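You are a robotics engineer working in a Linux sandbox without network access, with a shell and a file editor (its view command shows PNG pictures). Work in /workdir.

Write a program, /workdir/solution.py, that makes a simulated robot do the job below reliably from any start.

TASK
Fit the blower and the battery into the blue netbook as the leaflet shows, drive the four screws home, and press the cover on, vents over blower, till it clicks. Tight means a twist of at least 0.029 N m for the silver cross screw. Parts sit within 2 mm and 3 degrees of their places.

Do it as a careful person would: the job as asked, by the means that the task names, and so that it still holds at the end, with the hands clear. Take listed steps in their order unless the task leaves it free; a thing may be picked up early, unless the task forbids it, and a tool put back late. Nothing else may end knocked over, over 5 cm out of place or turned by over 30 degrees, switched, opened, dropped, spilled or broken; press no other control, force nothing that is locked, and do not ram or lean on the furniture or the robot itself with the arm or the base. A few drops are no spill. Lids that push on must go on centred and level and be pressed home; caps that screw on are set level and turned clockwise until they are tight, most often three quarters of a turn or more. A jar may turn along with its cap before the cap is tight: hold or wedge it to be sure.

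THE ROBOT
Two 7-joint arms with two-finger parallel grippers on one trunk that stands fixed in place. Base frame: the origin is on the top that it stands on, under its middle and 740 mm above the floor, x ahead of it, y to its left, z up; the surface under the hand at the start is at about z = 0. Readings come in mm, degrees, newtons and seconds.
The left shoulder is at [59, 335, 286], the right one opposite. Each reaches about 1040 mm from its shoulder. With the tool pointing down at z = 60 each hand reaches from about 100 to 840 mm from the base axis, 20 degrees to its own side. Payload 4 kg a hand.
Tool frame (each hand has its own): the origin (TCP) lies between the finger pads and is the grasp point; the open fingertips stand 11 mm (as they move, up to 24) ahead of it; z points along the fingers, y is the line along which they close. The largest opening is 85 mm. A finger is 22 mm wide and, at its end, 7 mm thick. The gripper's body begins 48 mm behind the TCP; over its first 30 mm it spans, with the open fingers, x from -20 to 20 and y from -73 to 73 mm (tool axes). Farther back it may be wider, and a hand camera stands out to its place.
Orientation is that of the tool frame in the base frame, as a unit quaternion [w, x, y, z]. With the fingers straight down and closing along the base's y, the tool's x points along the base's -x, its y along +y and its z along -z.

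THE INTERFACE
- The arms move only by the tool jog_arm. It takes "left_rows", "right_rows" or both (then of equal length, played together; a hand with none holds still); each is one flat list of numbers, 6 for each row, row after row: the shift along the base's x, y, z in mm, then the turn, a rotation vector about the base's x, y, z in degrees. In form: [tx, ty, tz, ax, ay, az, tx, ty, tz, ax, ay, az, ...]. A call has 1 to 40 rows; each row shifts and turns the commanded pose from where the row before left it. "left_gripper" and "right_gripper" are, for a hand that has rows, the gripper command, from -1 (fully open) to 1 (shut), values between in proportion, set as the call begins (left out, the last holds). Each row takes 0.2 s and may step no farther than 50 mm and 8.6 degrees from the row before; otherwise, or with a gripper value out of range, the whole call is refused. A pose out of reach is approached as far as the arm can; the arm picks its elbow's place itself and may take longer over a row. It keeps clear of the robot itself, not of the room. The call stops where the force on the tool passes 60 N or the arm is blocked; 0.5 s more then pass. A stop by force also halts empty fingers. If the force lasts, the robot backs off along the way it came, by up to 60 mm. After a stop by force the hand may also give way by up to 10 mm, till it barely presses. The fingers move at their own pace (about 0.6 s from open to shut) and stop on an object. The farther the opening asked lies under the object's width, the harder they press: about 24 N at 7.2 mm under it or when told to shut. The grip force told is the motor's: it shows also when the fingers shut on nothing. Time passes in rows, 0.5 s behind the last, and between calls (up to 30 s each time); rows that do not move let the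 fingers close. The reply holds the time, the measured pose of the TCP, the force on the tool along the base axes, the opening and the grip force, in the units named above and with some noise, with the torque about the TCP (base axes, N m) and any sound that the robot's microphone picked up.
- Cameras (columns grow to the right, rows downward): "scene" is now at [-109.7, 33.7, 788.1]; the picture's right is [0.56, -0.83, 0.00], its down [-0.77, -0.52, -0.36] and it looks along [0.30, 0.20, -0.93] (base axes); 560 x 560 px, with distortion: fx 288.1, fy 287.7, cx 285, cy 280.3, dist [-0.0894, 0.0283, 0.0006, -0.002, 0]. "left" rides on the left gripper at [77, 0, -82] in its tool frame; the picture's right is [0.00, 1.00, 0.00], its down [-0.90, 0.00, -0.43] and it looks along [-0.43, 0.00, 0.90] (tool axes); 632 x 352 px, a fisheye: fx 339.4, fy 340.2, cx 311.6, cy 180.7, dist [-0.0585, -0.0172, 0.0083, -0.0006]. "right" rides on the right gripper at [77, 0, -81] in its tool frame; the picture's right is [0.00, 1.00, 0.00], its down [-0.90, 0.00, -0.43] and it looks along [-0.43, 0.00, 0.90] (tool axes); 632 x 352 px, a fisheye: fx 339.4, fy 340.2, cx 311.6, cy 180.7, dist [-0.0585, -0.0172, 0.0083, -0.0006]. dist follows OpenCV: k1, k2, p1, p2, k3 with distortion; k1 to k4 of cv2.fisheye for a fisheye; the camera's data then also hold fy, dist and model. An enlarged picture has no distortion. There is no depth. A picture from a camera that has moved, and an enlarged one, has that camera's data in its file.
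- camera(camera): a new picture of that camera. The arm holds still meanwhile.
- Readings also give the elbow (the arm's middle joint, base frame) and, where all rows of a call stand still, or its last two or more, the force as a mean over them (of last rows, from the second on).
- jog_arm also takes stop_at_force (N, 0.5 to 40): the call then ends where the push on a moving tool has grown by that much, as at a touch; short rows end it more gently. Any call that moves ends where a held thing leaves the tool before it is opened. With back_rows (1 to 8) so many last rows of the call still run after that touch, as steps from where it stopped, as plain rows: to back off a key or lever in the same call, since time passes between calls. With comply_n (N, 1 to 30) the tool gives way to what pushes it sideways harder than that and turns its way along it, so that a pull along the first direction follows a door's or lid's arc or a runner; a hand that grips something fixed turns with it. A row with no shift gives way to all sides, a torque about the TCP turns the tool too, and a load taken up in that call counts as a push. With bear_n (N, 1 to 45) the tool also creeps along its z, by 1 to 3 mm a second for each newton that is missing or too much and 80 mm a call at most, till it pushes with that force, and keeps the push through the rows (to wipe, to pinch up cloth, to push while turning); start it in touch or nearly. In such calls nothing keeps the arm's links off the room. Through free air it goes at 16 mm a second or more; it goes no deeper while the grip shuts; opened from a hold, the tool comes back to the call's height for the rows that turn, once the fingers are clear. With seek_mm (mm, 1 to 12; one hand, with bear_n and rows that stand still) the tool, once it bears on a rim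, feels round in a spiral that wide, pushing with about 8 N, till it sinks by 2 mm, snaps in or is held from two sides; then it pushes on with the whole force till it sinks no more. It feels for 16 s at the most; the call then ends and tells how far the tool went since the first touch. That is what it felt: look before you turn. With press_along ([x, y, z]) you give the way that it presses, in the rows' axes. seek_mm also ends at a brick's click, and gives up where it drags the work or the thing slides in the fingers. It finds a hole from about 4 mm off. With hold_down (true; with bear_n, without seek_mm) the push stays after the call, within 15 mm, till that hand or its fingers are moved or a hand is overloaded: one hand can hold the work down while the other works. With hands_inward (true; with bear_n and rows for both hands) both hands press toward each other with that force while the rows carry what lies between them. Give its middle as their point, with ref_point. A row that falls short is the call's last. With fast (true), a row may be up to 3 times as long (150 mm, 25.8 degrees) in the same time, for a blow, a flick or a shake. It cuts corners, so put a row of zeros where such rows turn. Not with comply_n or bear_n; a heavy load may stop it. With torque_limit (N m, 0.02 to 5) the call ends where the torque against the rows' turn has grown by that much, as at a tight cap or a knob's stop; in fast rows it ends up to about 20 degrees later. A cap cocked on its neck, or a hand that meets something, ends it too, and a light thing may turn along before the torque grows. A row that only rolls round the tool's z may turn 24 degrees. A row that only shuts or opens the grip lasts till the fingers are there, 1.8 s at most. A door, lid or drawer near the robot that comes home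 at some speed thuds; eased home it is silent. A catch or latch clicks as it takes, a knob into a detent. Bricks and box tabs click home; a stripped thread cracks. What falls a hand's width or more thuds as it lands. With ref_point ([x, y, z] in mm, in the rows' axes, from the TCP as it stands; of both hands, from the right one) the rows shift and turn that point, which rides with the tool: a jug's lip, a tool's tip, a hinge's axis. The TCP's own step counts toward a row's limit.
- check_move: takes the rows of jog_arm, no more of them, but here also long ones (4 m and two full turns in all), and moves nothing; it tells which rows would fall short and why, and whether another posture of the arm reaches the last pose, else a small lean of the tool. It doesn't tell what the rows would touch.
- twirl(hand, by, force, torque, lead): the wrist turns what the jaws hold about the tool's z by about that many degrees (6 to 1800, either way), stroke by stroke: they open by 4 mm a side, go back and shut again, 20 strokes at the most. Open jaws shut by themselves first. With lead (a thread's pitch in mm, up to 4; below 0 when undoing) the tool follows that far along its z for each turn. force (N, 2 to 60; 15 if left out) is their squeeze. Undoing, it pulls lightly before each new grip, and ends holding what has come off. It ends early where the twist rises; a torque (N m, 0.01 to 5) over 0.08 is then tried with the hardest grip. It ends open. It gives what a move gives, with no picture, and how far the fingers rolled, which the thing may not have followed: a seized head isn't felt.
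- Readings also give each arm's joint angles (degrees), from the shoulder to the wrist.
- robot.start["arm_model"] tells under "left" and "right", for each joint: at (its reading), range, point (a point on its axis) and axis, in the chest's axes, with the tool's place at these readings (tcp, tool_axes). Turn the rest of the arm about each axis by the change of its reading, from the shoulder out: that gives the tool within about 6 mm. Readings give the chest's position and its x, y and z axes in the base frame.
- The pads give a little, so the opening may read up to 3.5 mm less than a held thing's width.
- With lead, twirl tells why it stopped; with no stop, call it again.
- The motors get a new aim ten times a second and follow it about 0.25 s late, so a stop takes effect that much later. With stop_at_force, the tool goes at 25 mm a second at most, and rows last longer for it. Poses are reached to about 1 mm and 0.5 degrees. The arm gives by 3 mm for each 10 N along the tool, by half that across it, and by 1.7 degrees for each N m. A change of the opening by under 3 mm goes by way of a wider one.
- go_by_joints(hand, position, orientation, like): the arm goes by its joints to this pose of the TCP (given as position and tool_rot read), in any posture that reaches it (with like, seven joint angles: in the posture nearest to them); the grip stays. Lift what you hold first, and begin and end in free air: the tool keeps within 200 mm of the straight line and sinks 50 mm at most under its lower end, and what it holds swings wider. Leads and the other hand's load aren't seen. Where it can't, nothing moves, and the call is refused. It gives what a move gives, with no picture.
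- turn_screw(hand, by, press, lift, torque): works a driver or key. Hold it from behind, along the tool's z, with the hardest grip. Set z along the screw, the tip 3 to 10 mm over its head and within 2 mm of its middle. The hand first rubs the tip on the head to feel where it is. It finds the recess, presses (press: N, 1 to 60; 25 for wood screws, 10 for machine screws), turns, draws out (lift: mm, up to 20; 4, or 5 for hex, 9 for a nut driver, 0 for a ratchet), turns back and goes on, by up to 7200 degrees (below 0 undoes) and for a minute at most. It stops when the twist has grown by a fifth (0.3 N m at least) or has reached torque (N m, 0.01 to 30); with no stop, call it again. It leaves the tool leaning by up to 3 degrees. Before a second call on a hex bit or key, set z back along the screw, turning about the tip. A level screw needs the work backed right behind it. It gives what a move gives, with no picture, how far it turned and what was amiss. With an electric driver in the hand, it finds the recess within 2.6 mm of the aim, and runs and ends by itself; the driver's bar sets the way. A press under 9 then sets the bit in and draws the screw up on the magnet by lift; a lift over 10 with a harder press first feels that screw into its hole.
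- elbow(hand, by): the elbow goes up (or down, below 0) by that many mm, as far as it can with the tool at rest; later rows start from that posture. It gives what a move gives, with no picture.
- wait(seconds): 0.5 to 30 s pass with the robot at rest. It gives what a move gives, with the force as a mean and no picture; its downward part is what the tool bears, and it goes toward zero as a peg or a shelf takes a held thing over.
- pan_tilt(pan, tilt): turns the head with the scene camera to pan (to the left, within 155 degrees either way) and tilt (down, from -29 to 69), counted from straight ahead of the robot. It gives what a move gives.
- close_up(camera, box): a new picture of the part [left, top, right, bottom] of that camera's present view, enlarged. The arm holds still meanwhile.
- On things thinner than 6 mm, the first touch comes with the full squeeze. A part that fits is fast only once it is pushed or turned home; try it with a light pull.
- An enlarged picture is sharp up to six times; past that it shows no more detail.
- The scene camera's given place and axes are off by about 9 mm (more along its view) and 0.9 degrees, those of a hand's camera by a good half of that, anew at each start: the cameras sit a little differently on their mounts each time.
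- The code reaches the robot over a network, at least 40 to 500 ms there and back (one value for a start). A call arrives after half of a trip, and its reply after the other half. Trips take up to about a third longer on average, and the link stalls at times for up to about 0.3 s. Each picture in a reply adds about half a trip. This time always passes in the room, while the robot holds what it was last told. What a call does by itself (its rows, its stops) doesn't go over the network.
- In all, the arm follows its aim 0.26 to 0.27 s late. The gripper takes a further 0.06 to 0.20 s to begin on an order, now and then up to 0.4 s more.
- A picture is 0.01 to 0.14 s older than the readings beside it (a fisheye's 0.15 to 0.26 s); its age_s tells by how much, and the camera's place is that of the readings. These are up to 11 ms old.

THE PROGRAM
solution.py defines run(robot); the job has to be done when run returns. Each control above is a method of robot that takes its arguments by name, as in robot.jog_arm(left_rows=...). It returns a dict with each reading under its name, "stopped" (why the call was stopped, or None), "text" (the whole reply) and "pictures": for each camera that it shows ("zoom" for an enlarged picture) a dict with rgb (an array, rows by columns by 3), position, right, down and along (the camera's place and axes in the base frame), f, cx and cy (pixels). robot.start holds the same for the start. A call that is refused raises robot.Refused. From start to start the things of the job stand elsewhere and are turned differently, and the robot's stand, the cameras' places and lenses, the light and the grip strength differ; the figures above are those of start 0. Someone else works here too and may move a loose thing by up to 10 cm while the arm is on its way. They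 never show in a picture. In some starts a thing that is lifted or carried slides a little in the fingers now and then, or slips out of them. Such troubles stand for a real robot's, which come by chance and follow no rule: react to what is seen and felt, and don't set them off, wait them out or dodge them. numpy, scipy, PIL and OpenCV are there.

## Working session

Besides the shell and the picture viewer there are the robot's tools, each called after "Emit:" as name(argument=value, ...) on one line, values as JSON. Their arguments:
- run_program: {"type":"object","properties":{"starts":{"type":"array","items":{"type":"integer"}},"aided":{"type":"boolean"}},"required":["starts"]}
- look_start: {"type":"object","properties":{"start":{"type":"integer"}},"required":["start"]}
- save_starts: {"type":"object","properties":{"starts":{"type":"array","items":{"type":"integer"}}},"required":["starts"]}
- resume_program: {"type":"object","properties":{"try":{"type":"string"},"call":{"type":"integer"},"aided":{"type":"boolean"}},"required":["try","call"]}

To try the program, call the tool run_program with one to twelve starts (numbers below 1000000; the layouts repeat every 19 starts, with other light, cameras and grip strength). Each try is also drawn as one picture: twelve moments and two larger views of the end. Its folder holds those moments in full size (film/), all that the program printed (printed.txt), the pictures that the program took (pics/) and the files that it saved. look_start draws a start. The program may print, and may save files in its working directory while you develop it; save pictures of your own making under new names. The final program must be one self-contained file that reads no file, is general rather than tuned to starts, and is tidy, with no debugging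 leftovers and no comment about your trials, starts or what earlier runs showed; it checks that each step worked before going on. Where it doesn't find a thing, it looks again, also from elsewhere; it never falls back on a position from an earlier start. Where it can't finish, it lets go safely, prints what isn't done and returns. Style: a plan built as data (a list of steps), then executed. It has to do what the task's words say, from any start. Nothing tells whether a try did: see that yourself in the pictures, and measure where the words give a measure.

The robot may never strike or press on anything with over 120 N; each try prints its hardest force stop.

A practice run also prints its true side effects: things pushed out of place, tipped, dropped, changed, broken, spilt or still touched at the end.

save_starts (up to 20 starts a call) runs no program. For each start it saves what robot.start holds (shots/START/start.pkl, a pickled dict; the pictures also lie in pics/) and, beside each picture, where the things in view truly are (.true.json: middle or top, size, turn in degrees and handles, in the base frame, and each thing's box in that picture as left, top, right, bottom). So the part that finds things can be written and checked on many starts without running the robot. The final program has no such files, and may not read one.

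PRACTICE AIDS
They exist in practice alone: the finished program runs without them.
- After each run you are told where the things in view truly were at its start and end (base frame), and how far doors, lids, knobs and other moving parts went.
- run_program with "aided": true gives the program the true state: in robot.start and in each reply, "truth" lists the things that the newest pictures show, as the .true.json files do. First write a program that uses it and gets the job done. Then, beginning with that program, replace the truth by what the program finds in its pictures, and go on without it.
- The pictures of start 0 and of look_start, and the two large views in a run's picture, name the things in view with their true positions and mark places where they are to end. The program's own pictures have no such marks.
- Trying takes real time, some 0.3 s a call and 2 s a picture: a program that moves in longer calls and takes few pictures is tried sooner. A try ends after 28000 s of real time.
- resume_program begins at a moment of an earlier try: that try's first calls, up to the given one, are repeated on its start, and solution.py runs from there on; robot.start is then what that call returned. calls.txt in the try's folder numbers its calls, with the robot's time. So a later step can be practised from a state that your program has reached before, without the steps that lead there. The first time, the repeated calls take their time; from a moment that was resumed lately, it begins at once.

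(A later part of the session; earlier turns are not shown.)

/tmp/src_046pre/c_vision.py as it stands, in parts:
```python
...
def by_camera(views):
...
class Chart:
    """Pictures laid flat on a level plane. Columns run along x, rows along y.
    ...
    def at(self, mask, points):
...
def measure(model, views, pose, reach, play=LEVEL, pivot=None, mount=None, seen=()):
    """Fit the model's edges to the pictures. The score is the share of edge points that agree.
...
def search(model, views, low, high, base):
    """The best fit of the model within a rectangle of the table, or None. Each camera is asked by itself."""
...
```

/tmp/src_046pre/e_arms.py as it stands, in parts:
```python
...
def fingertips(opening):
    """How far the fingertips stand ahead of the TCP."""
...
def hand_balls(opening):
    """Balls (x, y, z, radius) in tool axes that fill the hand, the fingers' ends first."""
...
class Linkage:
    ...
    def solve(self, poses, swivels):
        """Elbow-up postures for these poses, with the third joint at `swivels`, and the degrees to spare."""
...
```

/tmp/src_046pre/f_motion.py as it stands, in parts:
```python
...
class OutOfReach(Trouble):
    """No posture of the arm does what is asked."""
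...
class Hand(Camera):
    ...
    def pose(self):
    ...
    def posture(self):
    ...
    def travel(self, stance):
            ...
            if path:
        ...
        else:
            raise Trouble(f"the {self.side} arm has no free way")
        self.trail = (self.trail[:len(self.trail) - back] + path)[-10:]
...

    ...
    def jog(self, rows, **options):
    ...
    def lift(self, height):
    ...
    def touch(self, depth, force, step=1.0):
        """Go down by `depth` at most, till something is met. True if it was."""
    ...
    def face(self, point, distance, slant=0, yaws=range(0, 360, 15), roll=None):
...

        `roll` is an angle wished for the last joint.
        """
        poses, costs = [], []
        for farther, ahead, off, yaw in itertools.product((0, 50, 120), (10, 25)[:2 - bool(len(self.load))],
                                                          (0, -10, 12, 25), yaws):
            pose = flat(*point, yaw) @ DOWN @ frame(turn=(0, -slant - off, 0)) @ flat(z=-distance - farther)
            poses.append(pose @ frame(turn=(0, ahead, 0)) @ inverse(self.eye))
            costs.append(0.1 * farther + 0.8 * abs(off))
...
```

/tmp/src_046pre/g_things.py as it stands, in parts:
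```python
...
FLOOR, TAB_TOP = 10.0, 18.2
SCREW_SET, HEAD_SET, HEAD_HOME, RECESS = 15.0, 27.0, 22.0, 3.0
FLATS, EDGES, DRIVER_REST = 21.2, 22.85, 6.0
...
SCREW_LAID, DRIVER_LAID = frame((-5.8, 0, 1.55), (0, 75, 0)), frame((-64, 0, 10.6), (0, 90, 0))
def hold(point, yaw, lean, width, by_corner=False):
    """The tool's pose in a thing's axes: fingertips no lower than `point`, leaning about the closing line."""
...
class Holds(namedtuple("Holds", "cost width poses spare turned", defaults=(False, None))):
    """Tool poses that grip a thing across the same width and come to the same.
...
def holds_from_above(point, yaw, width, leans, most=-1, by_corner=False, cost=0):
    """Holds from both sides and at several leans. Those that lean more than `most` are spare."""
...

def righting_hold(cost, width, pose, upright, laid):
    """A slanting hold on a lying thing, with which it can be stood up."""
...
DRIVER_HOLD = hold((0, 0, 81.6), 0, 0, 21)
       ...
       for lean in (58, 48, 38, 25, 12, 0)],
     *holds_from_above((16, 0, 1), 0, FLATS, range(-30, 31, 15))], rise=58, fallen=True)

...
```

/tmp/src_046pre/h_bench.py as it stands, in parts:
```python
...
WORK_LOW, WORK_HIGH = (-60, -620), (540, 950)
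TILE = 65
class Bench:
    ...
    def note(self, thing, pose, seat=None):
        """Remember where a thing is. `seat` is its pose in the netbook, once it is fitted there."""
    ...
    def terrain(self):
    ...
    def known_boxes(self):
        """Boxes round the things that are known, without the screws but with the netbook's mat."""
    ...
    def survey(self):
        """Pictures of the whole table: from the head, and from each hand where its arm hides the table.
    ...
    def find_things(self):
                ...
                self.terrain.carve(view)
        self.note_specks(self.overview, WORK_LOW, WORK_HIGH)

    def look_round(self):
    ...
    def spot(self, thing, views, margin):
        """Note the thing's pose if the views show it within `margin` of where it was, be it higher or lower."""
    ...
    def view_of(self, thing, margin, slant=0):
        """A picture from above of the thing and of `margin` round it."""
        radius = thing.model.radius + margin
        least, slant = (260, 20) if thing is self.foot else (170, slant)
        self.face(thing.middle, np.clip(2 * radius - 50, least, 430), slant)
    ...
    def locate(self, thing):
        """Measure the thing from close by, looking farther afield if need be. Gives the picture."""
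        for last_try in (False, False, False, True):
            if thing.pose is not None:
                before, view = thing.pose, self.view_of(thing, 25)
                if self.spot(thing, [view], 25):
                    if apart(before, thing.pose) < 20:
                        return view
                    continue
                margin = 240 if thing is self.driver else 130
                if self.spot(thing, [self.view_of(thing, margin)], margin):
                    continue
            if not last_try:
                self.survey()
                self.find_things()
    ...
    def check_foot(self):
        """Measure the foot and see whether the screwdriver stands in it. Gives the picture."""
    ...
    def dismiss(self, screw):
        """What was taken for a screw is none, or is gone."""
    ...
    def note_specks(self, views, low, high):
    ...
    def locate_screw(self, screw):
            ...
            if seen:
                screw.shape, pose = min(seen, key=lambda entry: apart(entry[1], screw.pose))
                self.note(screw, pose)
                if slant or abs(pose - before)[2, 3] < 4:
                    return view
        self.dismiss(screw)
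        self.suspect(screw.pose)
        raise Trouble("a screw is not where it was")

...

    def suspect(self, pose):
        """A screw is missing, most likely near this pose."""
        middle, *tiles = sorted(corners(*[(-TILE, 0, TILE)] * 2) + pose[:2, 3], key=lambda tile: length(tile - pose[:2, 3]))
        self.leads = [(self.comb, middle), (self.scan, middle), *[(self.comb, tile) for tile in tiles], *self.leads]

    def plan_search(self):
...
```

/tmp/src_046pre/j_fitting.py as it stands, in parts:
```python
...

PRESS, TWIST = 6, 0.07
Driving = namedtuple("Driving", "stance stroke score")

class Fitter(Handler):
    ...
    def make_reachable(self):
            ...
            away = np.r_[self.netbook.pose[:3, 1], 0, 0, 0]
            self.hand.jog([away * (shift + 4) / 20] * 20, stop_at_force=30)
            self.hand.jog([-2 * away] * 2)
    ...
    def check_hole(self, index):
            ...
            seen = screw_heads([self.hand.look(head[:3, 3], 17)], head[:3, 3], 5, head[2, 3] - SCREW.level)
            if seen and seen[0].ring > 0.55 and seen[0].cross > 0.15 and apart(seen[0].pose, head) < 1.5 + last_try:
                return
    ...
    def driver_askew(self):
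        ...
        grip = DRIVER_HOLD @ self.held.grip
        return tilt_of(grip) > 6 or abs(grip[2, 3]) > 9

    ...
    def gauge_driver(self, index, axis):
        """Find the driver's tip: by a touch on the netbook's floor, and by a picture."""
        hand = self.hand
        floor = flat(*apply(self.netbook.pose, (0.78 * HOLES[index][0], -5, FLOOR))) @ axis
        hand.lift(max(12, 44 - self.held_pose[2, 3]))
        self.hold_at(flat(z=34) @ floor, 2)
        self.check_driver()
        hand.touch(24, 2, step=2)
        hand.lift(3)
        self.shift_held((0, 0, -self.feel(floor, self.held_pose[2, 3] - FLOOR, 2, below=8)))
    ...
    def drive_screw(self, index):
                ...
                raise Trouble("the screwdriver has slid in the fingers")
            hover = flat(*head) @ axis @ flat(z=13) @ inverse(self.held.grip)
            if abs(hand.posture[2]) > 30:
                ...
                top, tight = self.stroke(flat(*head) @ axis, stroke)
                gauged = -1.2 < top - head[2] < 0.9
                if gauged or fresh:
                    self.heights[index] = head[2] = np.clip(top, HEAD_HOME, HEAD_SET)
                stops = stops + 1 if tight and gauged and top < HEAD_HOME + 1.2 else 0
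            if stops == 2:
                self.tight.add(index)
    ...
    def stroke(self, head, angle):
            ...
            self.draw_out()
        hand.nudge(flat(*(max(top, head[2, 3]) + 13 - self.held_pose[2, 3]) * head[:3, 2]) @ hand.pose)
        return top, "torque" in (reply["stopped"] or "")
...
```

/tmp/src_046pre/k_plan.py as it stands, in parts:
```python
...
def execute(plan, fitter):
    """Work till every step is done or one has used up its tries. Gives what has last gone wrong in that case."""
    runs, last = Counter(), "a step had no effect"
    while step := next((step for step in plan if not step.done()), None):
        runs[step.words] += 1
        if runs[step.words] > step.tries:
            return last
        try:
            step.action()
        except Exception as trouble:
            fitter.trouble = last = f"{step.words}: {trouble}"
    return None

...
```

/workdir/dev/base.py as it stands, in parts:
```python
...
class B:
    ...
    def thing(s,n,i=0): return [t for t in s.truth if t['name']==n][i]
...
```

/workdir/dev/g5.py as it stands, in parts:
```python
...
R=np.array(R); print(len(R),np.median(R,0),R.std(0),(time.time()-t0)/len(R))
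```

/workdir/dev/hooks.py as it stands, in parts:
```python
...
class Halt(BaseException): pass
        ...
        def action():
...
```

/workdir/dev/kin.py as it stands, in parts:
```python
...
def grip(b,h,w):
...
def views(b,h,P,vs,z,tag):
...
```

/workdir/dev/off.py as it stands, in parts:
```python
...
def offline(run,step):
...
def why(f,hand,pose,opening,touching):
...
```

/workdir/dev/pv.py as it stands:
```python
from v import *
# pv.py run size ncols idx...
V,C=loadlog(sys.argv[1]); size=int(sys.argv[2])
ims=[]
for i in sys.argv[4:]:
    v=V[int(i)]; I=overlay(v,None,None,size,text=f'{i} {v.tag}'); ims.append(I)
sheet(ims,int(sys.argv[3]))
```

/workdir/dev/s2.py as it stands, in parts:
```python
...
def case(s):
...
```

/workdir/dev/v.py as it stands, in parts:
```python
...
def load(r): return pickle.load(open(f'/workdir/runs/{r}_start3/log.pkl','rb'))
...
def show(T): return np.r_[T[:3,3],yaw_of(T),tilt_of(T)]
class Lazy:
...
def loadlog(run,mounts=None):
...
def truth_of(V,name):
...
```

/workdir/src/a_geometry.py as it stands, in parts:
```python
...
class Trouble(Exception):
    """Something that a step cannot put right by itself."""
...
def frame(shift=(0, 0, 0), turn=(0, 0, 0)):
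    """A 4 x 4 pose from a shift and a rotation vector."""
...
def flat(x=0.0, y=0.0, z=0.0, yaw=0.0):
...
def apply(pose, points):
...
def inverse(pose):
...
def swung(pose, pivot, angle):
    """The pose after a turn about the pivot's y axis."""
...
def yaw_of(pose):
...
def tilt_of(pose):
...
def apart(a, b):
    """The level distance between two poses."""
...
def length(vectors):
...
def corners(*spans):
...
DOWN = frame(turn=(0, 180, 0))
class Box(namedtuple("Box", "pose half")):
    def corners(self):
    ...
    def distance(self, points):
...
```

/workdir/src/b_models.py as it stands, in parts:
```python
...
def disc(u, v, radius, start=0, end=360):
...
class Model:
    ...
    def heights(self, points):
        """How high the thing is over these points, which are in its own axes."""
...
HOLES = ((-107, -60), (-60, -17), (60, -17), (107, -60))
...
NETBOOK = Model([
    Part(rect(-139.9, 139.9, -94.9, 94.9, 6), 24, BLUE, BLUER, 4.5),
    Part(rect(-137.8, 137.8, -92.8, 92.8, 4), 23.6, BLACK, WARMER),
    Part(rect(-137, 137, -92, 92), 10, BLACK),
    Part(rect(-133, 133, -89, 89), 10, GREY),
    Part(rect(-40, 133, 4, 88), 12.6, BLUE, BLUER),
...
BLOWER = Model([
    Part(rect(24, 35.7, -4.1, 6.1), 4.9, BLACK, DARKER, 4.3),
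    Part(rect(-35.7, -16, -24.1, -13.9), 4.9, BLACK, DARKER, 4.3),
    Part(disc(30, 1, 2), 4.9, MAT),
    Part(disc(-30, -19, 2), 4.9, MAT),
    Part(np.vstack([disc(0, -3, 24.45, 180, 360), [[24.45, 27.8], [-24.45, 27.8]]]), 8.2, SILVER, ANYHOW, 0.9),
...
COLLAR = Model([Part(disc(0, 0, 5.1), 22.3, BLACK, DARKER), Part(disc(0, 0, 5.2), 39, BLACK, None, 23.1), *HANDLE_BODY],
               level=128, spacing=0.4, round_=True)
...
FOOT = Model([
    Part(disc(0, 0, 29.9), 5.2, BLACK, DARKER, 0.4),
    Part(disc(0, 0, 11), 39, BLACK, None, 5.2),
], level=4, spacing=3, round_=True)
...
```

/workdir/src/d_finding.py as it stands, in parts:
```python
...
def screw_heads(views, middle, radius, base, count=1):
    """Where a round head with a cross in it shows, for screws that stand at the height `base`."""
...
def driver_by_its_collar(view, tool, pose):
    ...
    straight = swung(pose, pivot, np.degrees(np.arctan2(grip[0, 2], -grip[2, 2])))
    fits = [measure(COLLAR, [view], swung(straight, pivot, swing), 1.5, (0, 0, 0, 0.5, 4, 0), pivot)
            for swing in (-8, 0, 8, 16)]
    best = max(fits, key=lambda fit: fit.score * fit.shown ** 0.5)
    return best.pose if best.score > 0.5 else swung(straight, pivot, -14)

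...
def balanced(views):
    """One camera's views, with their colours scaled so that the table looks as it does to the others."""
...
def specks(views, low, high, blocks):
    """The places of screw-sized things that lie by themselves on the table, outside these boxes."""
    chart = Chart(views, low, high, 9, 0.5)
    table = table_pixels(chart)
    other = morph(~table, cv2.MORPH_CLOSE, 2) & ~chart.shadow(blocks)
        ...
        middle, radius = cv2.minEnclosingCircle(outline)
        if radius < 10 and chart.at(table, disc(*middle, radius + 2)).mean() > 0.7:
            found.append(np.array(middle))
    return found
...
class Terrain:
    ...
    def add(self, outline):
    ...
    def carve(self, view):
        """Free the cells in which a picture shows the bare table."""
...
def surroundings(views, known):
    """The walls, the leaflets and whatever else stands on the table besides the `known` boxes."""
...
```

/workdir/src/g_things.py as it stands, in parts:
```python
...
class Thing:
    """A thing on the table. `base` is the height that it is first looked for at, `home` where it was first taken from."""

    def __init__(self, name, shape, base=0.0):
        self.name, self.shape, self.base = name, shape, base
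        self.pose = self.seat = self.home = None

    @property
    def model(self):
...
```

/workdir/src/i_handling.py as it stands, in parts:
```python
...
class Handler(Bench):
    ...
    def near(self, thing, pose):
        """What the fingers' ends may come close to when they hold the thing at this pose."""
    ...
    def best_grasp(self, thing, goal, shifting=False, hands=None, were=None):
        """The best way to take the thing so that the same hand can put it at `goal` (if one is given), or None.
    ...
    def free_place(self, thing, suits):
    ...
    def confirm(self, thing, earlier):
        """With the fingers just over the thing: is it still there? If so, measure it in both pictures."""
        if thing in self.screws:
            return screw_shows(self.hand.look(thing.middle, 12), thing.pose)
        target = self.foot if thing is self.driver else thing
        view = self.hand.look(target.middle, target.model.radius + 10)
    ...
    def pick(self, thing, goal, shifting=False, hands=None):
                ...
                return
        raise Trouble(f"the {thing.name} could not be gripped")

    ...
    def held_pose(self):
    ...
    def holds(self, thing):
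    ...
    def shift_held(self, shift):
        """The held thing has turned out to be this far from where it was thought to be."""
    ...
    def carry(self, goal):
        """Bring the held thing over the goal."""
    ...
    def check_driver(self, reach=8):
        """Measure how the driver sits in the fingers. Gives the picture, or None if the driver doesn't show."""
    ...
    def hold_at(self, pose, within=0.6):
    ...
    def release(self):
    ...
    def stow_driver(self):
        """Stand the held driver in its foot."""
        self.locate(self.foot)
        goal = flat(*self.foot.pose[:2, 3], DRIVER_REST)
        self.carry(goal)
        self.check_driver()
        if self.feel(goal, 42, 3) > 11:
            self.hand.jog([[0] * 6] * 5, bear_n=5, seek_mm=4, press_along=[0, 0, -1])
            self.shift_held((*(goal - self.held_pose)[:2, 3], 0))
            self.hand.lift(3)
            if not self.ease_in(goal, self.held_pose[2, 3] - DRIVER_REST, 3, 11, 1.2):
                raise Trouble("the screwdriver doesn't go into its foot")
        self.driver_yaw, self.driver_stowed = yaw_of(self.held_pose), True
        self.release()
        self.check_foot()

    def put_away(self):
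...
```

```bash
cd /workdir; python3 - <<'E'
def sub(path,a,b,n=1):
    s=open('src/'+path).read(); assert s.count(a)==n,(path,a,s.count(a)); open('src/'+path,'w').write(s.replace(a,b))
sub('d_finding.py','''    fits = [measure(COLLAR, [view], swung(straight, pivot, swing), 1.5, (0, 0, 0, 0.5, 4, 0), pivot)
            for swing in (-8, 0, 8, 16)]
    best = max(fits, key=lambda fit: fit.score * fit.shown ** 0.5)
''','''    best = max((measure(COLLAR, [view], swung(straight, pivot, swing), 1.5, (0, 0, 0, 0.5, 4, 0), pivot)
                for swing in (-8, 0, 8, 16)), key=lambda fit: fit.score)
''')
E
cd dev; python3 g5.py | grep -v "tilt true [89] est [789]"; cat > g7.py <<'E'
from v import *
D=pickle.load(open('/tmp/drv.pkl','rb')); V=Lazy(D,None); R=[]
for k,d in enumerate(D):
    if 'aim_at' in d['tag']:
        v=V[k]; T=v.tool@v.held[1]; h=screw_heads([v],apply(T,(0,0,-13)),4,T[2,3]-25); R.append((h[0].ring if h else 0,v.run,v.idx))
print([(round(float(a),2),b[-3:],c) for a,b,c in sorted(R)[:25]])
E
python3 g7.py
```

```text
045_start101 91 ck_driver<aim_at_screw tilt true 8 est 10.4 old 7.5 swing -10.7 [-2.73  2.9   1.29] 0.91 0.82 0.39
045_start101 92 ck_driver<aim_at_screw tilt true 8 est 10.5 old 7.7 swing -10.4 [-2.66  3.08  0.84] 0.91 0.79 0.39
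045_start101 94 ck_driver<aim_at_screw tilt true 9 est 10.5 old 8.5 swing -10.5 [-2.5   4.08  1.35] 0.91 0.85 0.39
045_start101 95 ck_driver<aim_at_screw tilt true 9 est 10.9 old 8.0 swing -10.7 [-2.81  3.41  0.92] 0.91 0.82 0.39
045_start101 97 ck_driver<aim_at_screw tilt true 9 est 10.7 old 8.8 swing -10.6 [-2.58  3.66  0.63] 0.91 0.82 0.39
045_start101 164 ck_driver<gauge_driver tilt true 10 est 9.1 old 5.3 swing -8.3 [ 0.12 -0.63  0.22] 0.82 0.86 0.31
045_start101 165 ck_driver<aim_at_screw tilt true 13 est 12.7 old 2.0 swing -8.6 [0.08 0.04 0.64] 0.84 0.79 0.31
045_start101 166 ck_driver<gauge_driver tilt true 13 est 13.4 old 2.0 swing -8.8 [-0.46 -0.54  0.28] 0.82 0.79 0.32
045_start101 167 ck_driver<gauge_driver tilt true 14 est 14.1 old 3.1 swing -8.8 [0.8  0.6  3.72] 0.87 0.79 0.32
045_start101 169 eck_driver<stow_driver tilt true 16 est 16.1 old 0.3 swing -8.4 [0.08 1.86 3.48] 0.87 0.83 0.34
045_start103 136 ck_driver<aim_at_screw tilt true 4 est 10.5 old 3.9 swing -6.0 [-2.38  3.42  1.94] 0.87 0.81 0.35
045_start103 158 ck_driver<aim_at_screw tilt true 2 est 2.7 old 1.0 swing 0.3 [0.3  2.09 2.63] 0.91 0.91 0.56
045_start103 178 ck_driver<aim_at_screw tilt true 2 est 2.6 old 1.3 swing 0.5 [1.49 1.65 3.28] 0.87 0.83 0.55
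045_start110 107 ck_driver<aim_at_screw tilt true 4 est 12.6 old 5.5 swing -10.9 [2.69 1.91 0.65] 0.91 0.76 0.39
045_start111 75 ck_driver<aim_at_screw tilt true 3 est 10.3 old 3.1 swing -7.7 [-4.97 -2.87  1.38] 0.87 0.88 0.36
045_start111 81 ck_driver<aim_at_screw tilt true 4 est 9.3 old 4.3 swing -6.5 [-5.03 -2.93  1.8 ] 0.87 0.85 0.38
045_start115 171 ck_driver<aim_at_screw tilt true 2 est 12.7 old 0.3 swing 0.6 [0.54 4.73 1.73] 0.87 0.78 0.18
045_start115 172 ck_driver<aim_at_screw tilt true 3 est 13.4 old 0.7 swing 0.7 [-0.13  5.18  1.5 ] 0.89 0.78 0.18
045_start115 175 ck_driver<aim_at_screw tilt true 2 est 12.4 old 0.4 swing 0.7 [0.03 4.86 0.89] 0.87 0.78 0.18
045_start115 178 ck_driver<aim_at_screw tilt true 2 est 13.0 old 0.3 swing 0.7 [0.44 4.65 1.55] 0.87 0.78 0.18
045_start115 181 ck_driver<aim_at_screw tilt true 2 est 13.3 old 0.5 swing 0.7 [0.32 4.92 0.93] 0.89 0.78 0.18
045_start115 183 ck_driver<aim_at_screw tilt true 2 est 13.1 old 0.2 swing 0.8 [-0.2   4.89  1.79] 0.89 0.78 0.18
045_start119 84 ck_driver<aim_at_screw tilt true 5 est 9.8 old 5.9 swing -5.2 [-0.35  4.15  1.  ] 0.89 0.84 0.35
654 [0.07 0.1  0.22 0.18 0.89] [1.25 0.59 0.77 0.8  0.03] 0.18554490786444522
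[(0.0, '115', 123), (0.52, '101', 79), (0.58, '101', 74), (0.58, '101', 71), (0.61, '110', 108), (0.62, '101', 93), (0.63, '101', 69), (0.63, '110', 116), (0.63, '107', 137), (0.63, '101', 68), (0.64, '110', 107), (0.65, '109', 92), (0.65, '101', 96), (0.65, '119', 122), (0.66, '107', 135), (0.66, '107', 140), (0.66, '110', 91), (0.66, '110', 115), (0.66, '110', 103), (0.66, '110', 114), (0.67, '109', 110), (0.67, '119', 148), (0.67, '110', 105), (0.67, '110', 110), (0.67, '104', 102)]
```

```bash
cd /workdir; python3 - <<'E'
def sub(path,a,b,n=1):
    s=open('src/'+path).read(); assert s.count(a)==n,(path,a,s.count(a)); open('src/'+path,'w').write(s.replace(a,b))
sub('d_finding.py','''    best = max((measure(COLLAR, [view], swung(straight, pivot, swing), 1.5, (0, 0, 0, 0.5, 4, 0), pivot)
                for swing in (-8, 0, 8, 16)), key=lambda fit: fit.score)
''','''    fits = [measure(COLLAR, [view], swung(straight, pivot, swing), 1.5, (0, 0, 0, 0.5, 4, 0), pivot)
            for swing in (-8, 0, 8, 16)]
    best = max(fits, key=lambda fit: fit.score * fit.shown ** 0.4 - 0.004 * tilt_of(inverse(pose) @ fit.pose))
''')
E
cd dev; python3 g5.py | grep -v "tilt true [89] est [789]"
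```

```text
045_start101 164 ck_driver<gauge_driver tilt true 10 est 9.1 old 5.3 swing -8.3 [ 0.12 -0.63  0.22] 0.82 0.86 0.31
045_start101 165 ck_driver<aim_at_screw tilt true 13 est 12.6 old 2.0 swing -8.5 [0.09 0.02 0.64] 0.84 0.79 0.31
045_start101 166 ck_driver<gauge_driver tilt true 13 est 13.4 old 2.0 swing -8.8 [-0.46 -0.54  0.28] 0.82 0.79 0.32
045_start101 167 ck_driver<gauge_driver tilt true 14 est 14.1 old 3.1 swing -8.8 [0.8  0.6  3.72] 0.87 0.79 0.32
045_start101 169 eck_driver<stow_driver tilt true 16 est 16.1 old 0.3 swing -8.4 [0.09 1.85 3.48] 0.87 0.83 0.34
045_start103 158 ck_driver<aim_at_screw tilt true 2 est 2.7 old 1.0 swing 0.3 [0.3  2.09 2.63] 0.91 0.91 0.56
045_start103 178 ck_driver<aim_at_screw tilt true 2 est 2.6 old 1.3 swing 0.5 [1.49 1.65 3.28] 0.87 0.83 0.55
654 [0.06 0.1  0.21 0.16 0.89] [0.41 0.42 0.49 0.78 0.04] 0.16323945500435086
```

```bash
cd /workdir; python3 - <<'E'
def sub(path,a,b,n=1):
    s=open('src/'+path).read(); assert s.count(a)==n,(path,a,s.count(a)); open('src/'+path,'w').write(s.replace(a,b))

# C: stowing
sub('i_handling.py','''        """Stand the held driver in its foot."""
        self.locate(self.foot)
        goal = flat(*self.foot.pose[:2, 3], DRIVER_REST)
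        self.carry(goal)
        self.check_driver()
        if self.feel(goal, 42, 3) > 11:
            self.hand.jog([[0] * 6] * 5, bear_n=5, seek_mm=4, press_along=[0, 0, -1])
            self.shift_held((*(goal - self.held_pose)[:2, 3], 0))
            self.hand.lift(3)
            if not self.ease_in(goal, self.held_pose[2, 3] - DRIVER_REST, 3, 11, 1.2):
                raise Trouble("the screwdriver doesn't go into its foot")
        self.driver_yaw, self.driver_stowed = yaw_of(self.held_pose), True
        self.release()
        self.check_foot()
''','''        """Stand the held driver in its foot. The hand feels for the hole, and gives way if the collar sticks."""
        for slack in (4, 7, 11):
            self.locate(self.foot)
            goal = flat(*self.foot.pose[:2, 3], DRIVER_REST)
            self.carry(goal)
            self.check_driver()
            self.feel(goal, 42, 3)
            for least, manner in ((11, {"seek_mm": 4}), (11, {"seek_mm": 2}), (4, {"comply_n": 1})):
                if (self.held_pose - goal)[2, 3] > least:
                    self.hand.jog([[0] * 6] * 5, bear_n=5, press_along=[0, 0, -1], **manner)
            if (self.held_pose - goal)[2, 3] < slack:
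                self.driver_yaw, self.driver_stowed = yaw_of(self.held_pose), True
                self.release()
                self.check_foot()
                return
            self.hand.lift(45)
        raise Trouble("the screwdriver doesn't go into its foot")
''')

# E: look past the load
sub('f_motion.py','''        `roll` is an angle wished for the last joint.
        """
        poses, costs = [], []
''','''        It looks past what the hand holds. `roll` is an angle wished for the last joint.
        """
        line = apply(self.eye @ frame(turn=(0, -10, 0)), corners((0,), (0,), range(60, 260, 10)))
        aside = 22 * any(length(line - ball[:3]).min() < ball[3] + 8 for ball in self.load)
        poses, costs = [], []
''')
sub('f_motion.py','poses.append(pose @ frame(turn=(0, ahead, 0)) @ inverse(self.eye))','poses.append(pose @ frame(turn=(aside, ahead, 0)) @ inverse(self.eye))')

# I
sub('f_motion.py','raise Trouble(f"the {self.side} arm has no free way")','raise OutOfReach(f"the {self.side} arm has no free way")')
sub('g_things.py','''    """A thing on the table. `base` is the height that it is first looked for at, `home` where it was first taken from."""
''','''    """A thing on the table. `base` is the height that it is first looked for at, `home` where it was first taken from.

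    A screw is `sure` once it has been seen from close by.
    """
''')
sub('g_things.py','''        self.pose = self.seat = self.home = None
''','''        self.pose = self.seat = self.home = None
        self.sure = False
''')
sub('h_bench.py','''                screw.shape, pose = min(seen, key=lambda entry: apart(entry[1], screw.pose))
''','''                screw.shape, pose = min(seen, key=lambda entry: apart(entry[1], screw.pose))
                screw.sure = True
''')
sub('h_bench.py','''        self.suspect(screw.pose)
        raise Trouble("a screw is not''','''        self.suspect(screw.pose, screw.sure)
        raise Trouble("a screw is not''')
sub('h_bench.py','''    def suspect(self, pose):
        """A screw is missing, most likely near this pose."""
        middle, *tiles = sorted(corners(*[(-TILE, 0, TILE)] * 2) + pose[:2, 3], key=lambda tile: length(tile - pose[:2, 3]))
        self.leads = [(self.comb, middle), (self.scan, middle), *[(self.comb, tile) for tile in tiles], *self.leads]
''','''    def suspect(self, pose, sure=True):
        """A screw is missing, perhaps near this pose. If it surely was there, that is the first place to search."""
        middle, *tiles = sorted(corners(*[(-TILE, 0, TILE)] * 2) + pose[:2, 3], key=lambda tile: length(tile - pose[:2, 3]))
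        leads = [(self.comb, middle), (self.scan, middle), *[(self.comb, tile) for tile in tiles]]
        self.leads = leads + self.leads if sure else self.leads + leads[1:2]
''')

# F: no survey with a load
sub('h_bench.py','''        """Measure the thing from close by, looking farther afield if need be. Gives the picture."""
        for last_try in (False, False, False, True):
            if thing.pose is not None:
                before, view = thing.pose, self.view_of(thing, 25)
''','''        """Measure the thing from close by, looking farther afield if need be. Gives the picture.

        With something in the hand the arm stays low, and takes no survey.
        """
        for last_try, slant in ((False, 0), (False, 0), (False, 12), (True, -12)):
            if thing.pose is not None:
                before, view = thing.pose, self.view_of(thing, 25, slant)
''')
sub('h_bench.py','''                if self.spot(thing, [self.view_of(thing, margin)], margin):
                    continue
            if not last_try:
''','''                if self.spot(thing, [self.view_of(thing, margin, slant)], margin):
                    continue
            if not (last_try or len(self.hand.load)):
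''')
sub('h_bench.py','least, slant = (260, 20) if thing is self.foot else (170, slant)','least, slant = (260, slant + 20) if thing is self.foot else (170, slant)')

# L
sub('i_handling.py','''        raise Trouble(f"the {thing.name} could not be gripped")''','''        if thing in self.screws:
            self.dismiss(thing)
        raise Trouble(f"the {thing.name} could not be gripped")''')

# J
sub('j_fitting.py','away * (shift + 4) / 20','away * (shift + 11) / 20')
# check_hole
sub('j_fitting.py','seen[0].ring > 0.55 and seen[0].cross > 0.15','seen[0].ring > 0.68 and seen[0].cross > 0.15')
# H, D, K
sub('j_fitting.py','''PRESS, TWIST = 6, 0.07
''','''PRESS, TWIST, HOVER = 6, 0.07, 16
BARE_FLOOR = (((-110, -42), (-108, -78)), ((-75, -10), (-45, -10)), ((75, -10), (45, -10)), ((110, -42), (108, -78)))
''')
sub('j_fitting.py','''        """Find the driver's tip: by a touch on the netbook's floor, and by a picture."""
        hand = self.hand
        floor = flat(*apply(self.netbook.pose, (0.78 * HOLES[index][0], -5, FLOOR))) @ axis
        hand.lift(max(12, 44 - self.held_pose[2, 3]))
        self.hold_at(flat(z=34) @ floor, 2)
        self.check_driver()
        hand.touch(24, 2, step=2)
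''','''        """Find the driver's tip: by a picture, and by a touch on the netbook's floor beside the screw."""
        hand = self.hand
        floors = [flat(*apply(self.netbook.pose, (*spot, FLOOR))) @ axis for spot in BARE_FLOOR[index]]
        floor = floors[hand.linkage.solve(np.array(floors) @ inverse(self.held.grip), hand.posture[2])[1].argmax()]
        hand.lift(max(12, 44 - self.held_pose[2, 3]))
        self.hold_at(flat(z=34) @ floor, 2)
        self.check_driver()
        self.hold_at(flat(z=34) @ floor, 1)
        hand.touch(24, 2, step=2)
''')
sub('j_fitting.py','hover = flat(*head) @ axis @ flat(z=13) @','hover = flat(*head) @ axis @ flat(z=HOVER) @')
sub('j_fitting.py','(max(top, head[2, 3]) + 13 - self.held_pose[2, 3])','(max(top, head[2, 3]) + HOVER - self.held_pose[2, 3])')
sub('j_fitting.py','''                gauged = -1.2 < top - head[2] < 0.9
                if gauged or fresh:
                    self.heights[index] = head[2] = np.clip(top, HEAD_HOME, HEAD_SET)
                stops = stops + 1 if tight and gauged and top < HEAD_HOME + 1.2 else 0
''','''                gauged = -1.2 < top - head[2] < 0.9 and (top < HEAD_HOME + 1.2 or not tight)
                if gauged or fresh:
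                    self.heights[index] = head[2] = np.clip(top, HEAD_HOME, HEAD_SET)
                stops = stops + 1 if tight and gauged else 0
''')
sub('j_fitting.py','''        return tilt_of(grip) > 6 or abs(grip[2, 3]) > 9''','''        return tilt_of(grip) > 7 or length(apply(grip, DRIVER_HOLD[:3, 3]) - DRIVER_HOLD[:3, 3]) > 9''')
# streak
sub('k_plan.py','''    """Work till every step is done or one has used up its tries. Gives what has last gone wrong in that case."""
    runs, last = Counter(), "a step had no effect"
    while step := next((step for step in plan if not step.done()), None):
        runs[step.words] += 1
        if runs[step.words] > step.tries:
            return last
        try:
            step.action()
        except Exception as trouble:
            fitter.trouble = last = f"{step.words}: {trouble}"
''','''    """Work till every step is done, or till trying leads nowhere. Gives what has last gone wrong in that case."""
    runs, failures_in_a_row, last = Counter(), 0, "a step had no effect"
    while step := next((step for step in plan if not step.done()), None):
        runs[step.words] += 1
        if runs[step.words] > step.tries or failures_in_a_row > 5:
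            return last
        try:
            step.action()
            failures_in_a_row = 0
        except Exception as trouble:
            fitter.trouble = last = f"{step.words}: {trouble}"
            failures_in_a_row += 1
''')
E
grep -n "STEP\|TROUBLE" runs/045_start104/trace.txt | tail -22 | cut -c1-170; grep TRUE runs/045_start104/trace.txt | tail -3
```

```text
409:[678 p135 t1320] STEP 18 raise the hand clear and empty it | screws [] {0: 22.4, 1: 23.9, 2: 27.0, 3: 27.0}
411:[680 p135 t1325] STEP 19 pick up the fallen screwdriver | screws [] {0: 22.4, 1: 23.9, 2: 27.0, 3: 27.0}
416:[683 p136 t1328] TROUBLE OutOfReach('the screwdriver is out of reach') at move_aside < pick < retrieve_driver
417:[683 p136 t1328] STEP 20 raise the hand clear and empty it | screws [] {0: 22.4, 1: 23.9, 2: 27.0, 3: 27.0}
419:[685 p136 t1333] STEP 21 pick up the fallen screwdriver | screws [] {0: 22.4, 1: 23.9, 2: 27.0, 3: 27.0}
424:[688 p137 t1336] TROUBLE OutOfReach('the screwdriver is out of reach') at move_aside < pick < retrieve_driver
425:[688 p137 t1336] STEP 22 raise the hand clear and empty it | screws [] {0: 22.4, 1: 23.9, 2: 27.0, 3: 27.0}
427:[690 p137 t1369] STEP 23 pick up the fallen screwdriver | screws [] {0: 22.4, 1: 23.9, 2: 27.0, 3: 27.0}
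432:[693 p138 t1372] TROUBLE OutOfReach('the screwdriver is out of reach') at move_aside < pick < retrieve_driver
433:[693 p138 t1372] STEP 24 raise the hand clear and empty it | screws [] {0: 22.4, 1: 23.9, 2: 27.0, 3: 27.0}
435:[695 p138 t1377] STEP 25 pick up the fallen screwdriver | screws [] {0: 22.4, 1: 23.9, 2: 27.0, 3: 27.0}
440:[698 p139 t1380] TROUBLE OutOfReach('the screwdriver is out of reach') at move_aside < pick < retrieve_driver
441:[698 p139 t1380] STEP 26 raise the hand clear and empty it | screws [] {0: 22.4, 1: 23.9, 2: 27.0, 3: 27.0}
443:[700 p139 t1384] STEP 27 pick up the fallen screwdriver | screws [] {0: 22.4, 1: 23.9, 2: 27.0, 3: 27.0}
448:[703 p140 t1387] TROUBLE OutOfReach('the screwdriver is out of reach') at move_aside < pick < retrieve_driver
449:[703 p140 t1387] STEP 28 raise the hand clear and empty it | screws [] {0: 22.4, 1: 23.9, 2: 27.0, 3: 27.0}
451:[705 p140 t1393] STEP 29 pick up the fallen screwdriver | screws [] {0: 22.4, 1: 23.9, 2: 27.0, 3: 27.0}
456:[708 p141 t1396] TROUBLE OutOfReach('the screwdriver is out of reach') at move_aside < pick < retrieve_driver
457:[708 p141 t1396] STEP 30 raise the hand clear and empty it | screws [] {0: 22.4, 1: 23.9, 2: 27.0, 3: 27.0}
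459:[710 p141 t1400] STEP 31 pick up the fallen screwdriver | screws [] {0: 22.4, 1: 23.9, 2: 27.0, 3: 27.0}
464:[713 p142 t1403] TROUBLE OutOfReach('the screwdriver is out of reach') at move_aside < pick < retrieve_driver
465:[713 p142 t1403] STEP 32 raise the hand clear and empty it | screws [] {0: 22.4, 1: 23.9, 2: 27.0, 3: 27.0}
[260 p73 t485]    TRUE silver cross screw [218.0, -441.0, 11.0] -131.0 1 
[359 p89 t695]    TRUE silver cross screw [224.0, 108.0, 18.0] 9.0 0 
[484 p108 t968]    TRUE silver cross screw [267.0, 62.0, 18.0] -170.0 0 
```

```bash
cd /workdir; python3 - <<'E'
def sub(path,a,b,n=1):
    s=open('src/'+path).read(); assert s.count(a)==n,(path,a,s.count(a)); open('src/'+path,'w').write(s.replace(a,b))
sub('g_things.py','''def righting_hold(''','''def rolled(pose, angle):
    """A hold on the lying screwdriver, turned about its axis and drawn back so that the lower finger clears the table."""
    axis = flat(z=DRIVER_LAID[2, 3])
    return axis @ frame(turn=(angle, 0, 0)) @ flat(z=0.3 * abs(angle)) @ inverse(axis) @ pose


def righting_hold(''')
sub('g_things.py','''     *holds_from_above((16, 0, 1), 0, FLATS, range(-30, 31, 15))], rise=58, fallen=True)''','''     *holds_from_above((16, 0, 1), 0, FLATS, range(-30, 31, 15)),
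     *[Holds(15 + holds.cost, FLATS, [rolled(holds.poses[0], angle)], True)
       for holds in holds_from_above((16, 0, 1), 0, FLATS, (0, -25, 25)) for angle in (-20, -12, 12, 20)]],
    room=10, rise=58, fallen=True)''')
E
cd dev; cat > g8.py <<'E'
from off import *
f=offline('045_start104',21); d=f.driver; print(show(d.pose))
g=f.best_grasp(d,None,shifting=True); print(g and (g.hand.side,show(d.pose@g.hold@inverse(DOWN)),g.score))
for h in d.shape.holds:
    if h.cost>=15 and h.cost<16:
        T=h.poses[0]; o=h.width+d.shape.room
        print(apply(T,[(0,o/2,fingertips(o)),(0,-o/2,fingertips(o)),(0,o/2+7,fingertips(o)),(0,-o/2-7,fingertips(o))])[:,2],why(f,f.hands['right'],d.pose@T,o,f.near(d,d.pose)))
# how much of the table is graspable
rng=np.random.default_rng(0); bad=[]
for k in range(60):
    p=flat(rng.uniform(60,440),rng.uniform(-450,450),0,rng.uniform(0,360))
    pts=apply(p,[(-64,0,10),(0,0,10),(66,0,10),(30,0,10),(-30,0,10)])
    if min(b.distance(pts).min() for n,bs in f.room.items() for b in bs if n not in('table','screwdriver'))<11: continue
    f.note(d,p); g=f.best_grasp(d,None,shifting=True); print(show(p)[[0,1,3]].round(),g and round(g.score),end='; ')
E
python3 g8.py
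```

```text
[ 408.99 -127.84    1.6    89.9     0.51]
None
[ 2.52 13.19  0.13 15.59] (array([ 42.,  36.,   0., 131., -83., -13., -48.]), array([57.]), 156, {'netbook': -11})
[ 2.15  8.64  0.7  10.1 ] (array([  37.,   36.,    0.,  124.,   34.,   12., -160.]), array([15.]), 174, {'netbook': -8})
[ 8.64  2.15 10.1   0.7 ] (array([  27.,   44.,    0.,  102.,   -8.,   46., -111.]), array([64.]), 233, {'leaflets': -12, 'netbook': 3})
[13.19  2.52 15.59  0.13] (array([  25.,   48.,    0.,   93.,  -10.,   57., -108.]), array([60.]), 254, {'leaflets': -24, 'netbook': 6})
[13.19  2.52 15.59  0.13] (array([ 42.,  36.,   0., 131., -83., -13., 132.]), array([43.]), 156, {'netbook': -11})
[ 8.64  2.15 10.1   0.7 ] (array([ 37.,  36.,   0., 124.,  34.,  12.,  20.]), array([84.]), 174, {'netbook': -8})
[ 2.15  8.64  0.7  10.1 ] (array([ 27.,  44.,   0., 102.,  -8.,  46.,  69.]), array([71.]), 233, {'leaflets': -12, 'netbook': 3})
[ 2.52 13.19  0.13 15.59] (array([ 25.,  48.,   0.,  93., -10.,  57.,  72.]), array([60.]), 254, {'leaflets': -24, 'netbook': 6})
[ 66. 282. -31.] None; [ 291.  207. -164.] 23; [ 107.  154. -127.] 23; [ 433.  167. -126.] 13; [ 92. 299. -77.] None; [136. 398. 131.] None; [100. 116. -26.] 24; [421. -36. -87.] -16; [  75.  209. -139.] 23; [ 71. 197.   6.] 17; [ 85. 307.  24.] None; [  64. -121.   28.] 19; [  83. -107.  155.] 13; 
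```

```bash
cd /workdir/dev; cat > g9.py <<'E'
from off import *
f=offline('045_start104',21); d=f.driver; print(show(d.pose),show(f.netbook.pose),[show(b.pose@flat(-100,0,-92.5)) for b in f.room['leaflets']]); h=f.hands['right']
for lean in (0,30,50):
  for a in (0,-4,-8,-12,4,8):
    T=rolled(hold((16,0,1),0,lean,FLATS),a); o=FLATS+8; print(lean,a,why(f,h,d.pose@T,o,f.near(d,d.pose))[1:])
T=d.pose@rolled(hold((16,0,1),0,0,FLATS),-8); B=hand_balls(29); c=apply(T,B[:,:3])
for n in ('netbook','leaflets'): print(n,np.c_[B,np.min([b.distance(c) for b in f.room[n]],0)-B[:,3]].round())
E
python3 g9.py; python3 pv.py 045_start104 800 1 142
```

```text
[ 408.99 -127.84    1.6    89.9     0.51] [283.99   1.72   0.   -90.     0.  ] [array([442.77, -67.81,   0.  ,  -2.03,  19.  ]), array([ 386., -706.,    0.,    0.,   19.])]
0 0 (array([54.]), 203, {'leaflets': 5, 'netbook': -3})
0 -4 (array([47.]), 193, {'netbook': -4})
0 -8 (array([36.]), 183, {'netbook': -6})
0 -12 (array([15.]), 174, {'netbook': -7})
0 4 (array([59.]), 213, {'leaflets': -1, 'netbook': -1})
0 8 (array([62.]), 223, {'leaflets': -6, 'netbook': 2})
30 0 (array([23.]), 258, {'leaflets': 4, 'netbook': -2})
30 -4 (array([17.]), 251, {'netbook': -4})
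30 -8 (array([11.]), 244, {'netbook': -5})
30 -12 (array([4.]), 237, {'netbook': -7})
30 4 (array([28.]), 259, {'leaflets': -1, 'netbook': 0})
30 8 (array([33.]), 258, {'leaflets': -6, 'netbook': 3})
50 0 (array([18.]), 245, {'leaflets': 0, 'netbook': -4, 'screwdriver': 7})
50 -4 (array([13.]), 244, {'leaflets': 5, 'netbook': -5})
50 -8 (array([9.]), 243, {'netbook': -6})
50 -12 (array([4.]), 240, {'netbook': -7})
50 4 (array([23.]), 246, {'leaflets': -4, 'netbook': -1})
50 8 (array([27.]), 247, {'leaflets': -8, 'netbook': 1})
netbook [[  -6.   18.   19.    5.    7.]
 [  -6.  -18.   19.    5.   42.]
 [   6.   18.   19.    5.    7.]
 [   6.  -18.   19.    5.   42.]
 [  -4.   20.   10.    7.    1.]
 [  -4.  -20.   10.    7.   41.]
 [   4.   20.   10.    7.    1.]
 [   4.  -20.   10.    7.   41.]
 [   0.   22.   -2.   11.   -6.]
 [   0.  -22.   -2.   11.   37.]
 [   0.   26.  -18.   16.    1.]
 [   0.  -26.  -18.   16.   39.]
 [   0.   28.  -38.   21.   15.]
 [   0.  -28.  -38.   21.   44.]
 [   0.   31.  -62.   25.   34.]
 [   0.  -31.  -62.   25.   59.]
 [  50.   20. -155.   32.  123.]
 [  50.  -20. -155.   32.  130.]
 [  85.    0.  -92.   27.   84.]
 [ -40.    0.  -92.   26.   69.]
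 [   0.    0.  -88.   43.   48.]
 [   0.    0. -130.   43.   88.]
 [   0.    0. -172.   43.  130.]
 [   0.    0. -214.   43.  171.]
 [   0.    0. -256.   43.  213.]
 [   0.    0. -298.   43.  254.]]
leaflets [[  -6.   18.   19.    5.   44.]
 [  -6.  -18.   19.    5.   13.]
 [   6.   18.   19.    5.   44.]
 [   6.  -18.   19.    5.   13.]
 [  -4.   20.   10.    7.   49.]
 [  -4.  -20.   10.    7.   13.]
 [   4.   20.   10.    7.   49.]
 [   4.  -20.   10.    7.   12.]
 [   0.   22.   -2.   11.   51.]
 [   0.  -22.   -2.   11.   13.]
 [   0.   26.  -18.   16.   57.]
 [   0.  -26.  -18.   16.   12.]
 [   0.   28.  -38.   21.   63.]
 [   0.  -28.  -38.   21.   14.]
 [   0.   31.  -62.   25.   73.]
 [   0.  -31.  -62.   25.   18.]
 [  50.   20. -155.   32.   97.]
 [  50.  -20. -155.   32.   61.]
 [  85.    0.  -92.   27.   54.]
 [ -40.    0.  -92.   26.   59.]
 [   0.    0.  -88.   43.   39.]
 [   0.    0. -130.   43.   58.]
 [   0.    0. -172.   43.   77.]
 [   0.    0. -214.   43.   96.]
 [   0.    0. -256.   43.  115.]
 [   0.    0. -298.   43.  134.]]Traceback (most recent call last):
  File "/workdir/dev/pv.py", line 6, in <module>
    v=V[int(i)]; I=overlay(v,None,None,size,text=f'{i} {v.tag}'); ims.append(I)
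      ~^^^^^^^^
  File "/workdir/dev/v.py", line 33, in __getitem__
    d=s.L[i]; v=View.__new__(View); v.__dict__.update(d); v.index=i
      ~~~^^^
IndexError: list index out of range
```

```bash
cd /workdir; python3 - <<'E'
def sub(path,a,b,n=1):
    s=open('src/'+path).read(); assert s.count(a)==n,(path,a,s.count(a)); open('src/'+path,'w').write(s.replace(a,b))
sub('g_things.py','''def rolled(pose, angle):
    """A hold on the lying screwdriver, turned about its axis and drawn back so that the lower finger clears the table."""
    axis = flat(z=DRIVER_LAID[2, 3])
    return axis @ frame(turn=(angle, 0, 0)) @ flat(z=0.3 * abs(angle)) @ inverse(axis) @ pose
''','''def cramped_holds(along, roll, aside):
    """Holds on the lying screwdriver from one side, drawn back so that the lower finger clears the table."""
    axis = flat(z=DRIVER_LAID[2, 3])
    moved = axis @ frame(turn=(roll, 0, 0)) @ flat(0, aside, 0.3 * abs(roll)) @ inverse(axis)
    return [holds._replace(poses=[moved @ holds.poses[0]])
            for holds in holds_from_above((along, 0, 1), 0, FLATS, (0,), cost=15 + 0.2 * abs(roll))]
''')
sub('g_things.py','''     *[Holds(15 + holds.cost, FLATS, [rolled(holds.poses[0], angle)], True)
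       for holds in holds_from_above((16, 0, 1), 0, FLATS, (0, -25, 25)) for angle in (-20, -12, 12, 20)]],
    room=10, rise=58, fallen=True)''','''     *[holds for way in corners((16, 45), (-20, -10, 0, 10, 20), (-3.5, 3.5)) for holds in cramped_holds(*way)]],
    room=10, rise=58, fallen=True)''')
E
cd dev; cat > g8.py <<'E'
from off import *
f=offline('045_start104',21); d=f.driver; print(show(d.pose)); t=time.time()
g=f.best_grasp(d,None,shifting=True); print(g and (g.hand.side,show(d.pose@g.hold@inverse(DOWN)),g.score),time.time()-t)
print(f.best_grasp(d,flat(*f.foot.pose[:2,3],DRIVER_REST)))
def suits(place):
    grasp = apart(place, d.pose) > 25 and f.best_grasp(d, place, shifting=True)
    return grasp and f.best_grasp(d, flat(*f.foot.pose[:2,3],DRIVER_REST), were=(grasp.after[0], place))
t=time.time(); print(show(f.free_place(d,suits)),time.time()-t)
E
python3 g8.py
```

```text
[ 408.99 -127.84    1.6    89.9     0.51]
('right', array([412.57, -83.07,  27.41, -90.1 ,   0.51]), np.float64(-17.479408858025774)) 0.8364565372467041
None
[460.  220.    0.   89.9   0. ] 0.9875948429107666
```

```bash
cd /workdir/dev; cat > g10.py <<'E'
from off import *
import tracemalloc,resource
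f=offline('045_start119',1); V,C=loadlog('045_start119'); 
mounts={'scene':f.head.mount,**{k:h.mount for k,h in f.hands.items()}}
V.mounts=mounts; views=[v for v in V[:30] if 'survey' in v.tag or 'genexpr<balanced' in v.tag or 'listcomp' in v.tag]; print(len(views),[v.rgb.shape for v in views][:3]); del V,C
f.overview=views
tracemalloc.start()
def m(name,fn):
    tracemalloc.reset_peak(); b=tracemalloc.get_traced_memory()[0]; t=time.time(); r=fn(); print(name,(tracemalloc.get_traced_memory()[1]-b)>>20,'MB',round(time.time()-t,1)); return r
m('search',lambda:search(NETBOOK,views,WORK_LOW,WORK_HIGH,0))
m('blower',lambda:search(BLOWER,views,WORK_LOW,WORK_HIGH,0))
m('foot',lambda:search(FOOT,views,WORK_LOW,WORK_HIGH,0))
m('surr',lambda:surroundings(views,f.known_boxes()))
m('carve',lambda:f.terrain.carve(views[-1]))
print(m('specks',lambda:[specks(own,WORK_LOW,WORK_HIGH,f.known_boxes()) for own in by_camera(views)]))
E
python3 g10.py
```

```text
15 [(560, 560, 3), (560, 560, 3), (560, 560, 3)]
search 9 MB 2.5
blower 58 MB 11.5
foot 110 MB 1.1
surr 49 MB 0.3
carve 32 MB 0.0
specks 325 MB 1.6
[[array([ 29.12, 121.38]), array([ 79.14, -38.8 ]), array([ 191.5 , -168.75])]]
```

```bash
cd /workdir; python3 - <<'E'
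def sub(path,a,b,n=1):
    s=open('src/'+path).read(); assert s.count(a)==n,(path,a,s.count(a)); open('src/'+path,'w').write(s.replace(a,b))
sub('d_finding.py','''    chart = Chart(views, low, high, 9, 0.5)
''','''    chart = Chart(views, np.subtract(low, 15), np.add(high, 15), 9, 0.5)
''')
sub('d_finding.py','''        if radius < 10 and chart.at(table, disc(*middle, radius + 2)).mean() > 0.7:
''','''        inside = np.all(np.clip(middle, low, high) == middle)
        if inside and radius < 10 and chart.at(table, disc(*middle, radius + 2)).mean() > 0.7:
''')
sub('h_bench.py','''        self.note_specks(self.overview, WORK_LOW, WORK_HIGH)
''','''        for right, left in itertools.pairwise(np.linspace(WORK_LOW[1], WORK_HIGH[1], 5)):
            self.note_specks(self.overview, (WORK_LOW[0], right), (WORK_HIGH[0], left))
''')
E
cd dev; cat > g10.py <<'E'
from off import *
import tracemalloc,resource
for run in ('045_start119','045_start115','045_start111','045_start110'):
    f=offline(run,1); V,C=loadlog(run); 
    mounts={'scene':f.head.mount,**{k:h.mount for k,h in f.hands.items()}}
    V.mounts=mounts; views=[v for v in V[:30] if 'survey' in v.tag or 'genexpr<balanced' in v.tag or 'listcomp' in v.tag]; T=truth_of(V[:30],'silver cross screw'); del V,C
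    views=[v for own in by_camera(views) for v in balanced(own)]
    tracemalloc.start(); old=[s.pose[:2,3].round().tolist() for s in f.screws]; f.screws=[]
    for right, left in itertools.pairwise(np.linspace(WORK_LOW[1], WORK_HIGH[1], 5)): f.note_specks(views, (WORK_LOW[0], right), (WORK_HIGH[0], left))
    print(tracemalloc.get_traced_memory()[1]>>20,old,[s.pose[:2,3].round().tolist() for s in f.screws],[t['centre'][:2] for t in T]); tracemalloc.stop()
E
python3 g10.py; cd ..; ./build.sh dev/hooks.py
```

```text
137 [[29.0, 121.0], [79.0, -39.0], [192.0, -169.0]] [[29.0, 121.0], [79.0, -39.0], [192.0, -169.0]] [[29.0, 121.0], [79.0, -38.0], [193.0, -169.0], [229.0, -154.0], [260.0, -240.0]]
138 [[287.0, -36.0], [371.0, -118.0], [292.0, -134.0], [84.0, 182.0]] [[287.0, -36.0], [371.0, -118.0], [292.0, -134.0]] [[288.0, -37.0], [372.0, -118.0], [431.0, -67.0], [293.0, -134.0]]
139 [[112.0, 94.0], [271.0, -25.0], [86.0, -129.0], [144.0, -314.0]] [[144.0, -314.0], [112.0, 94.0], [271.0, -25.0], [86.0, -129.0]] [[272.0, -25.0], [86.0, -129.0], [112.0, 93.0], [243.0, 18.0]]
136 [[9.0, 450.0], [22.0, 232.0], [105.0, 154.0], [229.0, 139.0], [146.0, -212.0], [148.0, -284.0]] [[146.0, -233.0], [148.0, -282.0], [105.0, 154.0], [229.0, 139.0], [146.0, -212.0], [9.0, 450.0], [22.0, 232.0]] [[104.0, 154.0], [229.0, 139.0], [21.0, 231.0], [8.0, 451.0]]
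```

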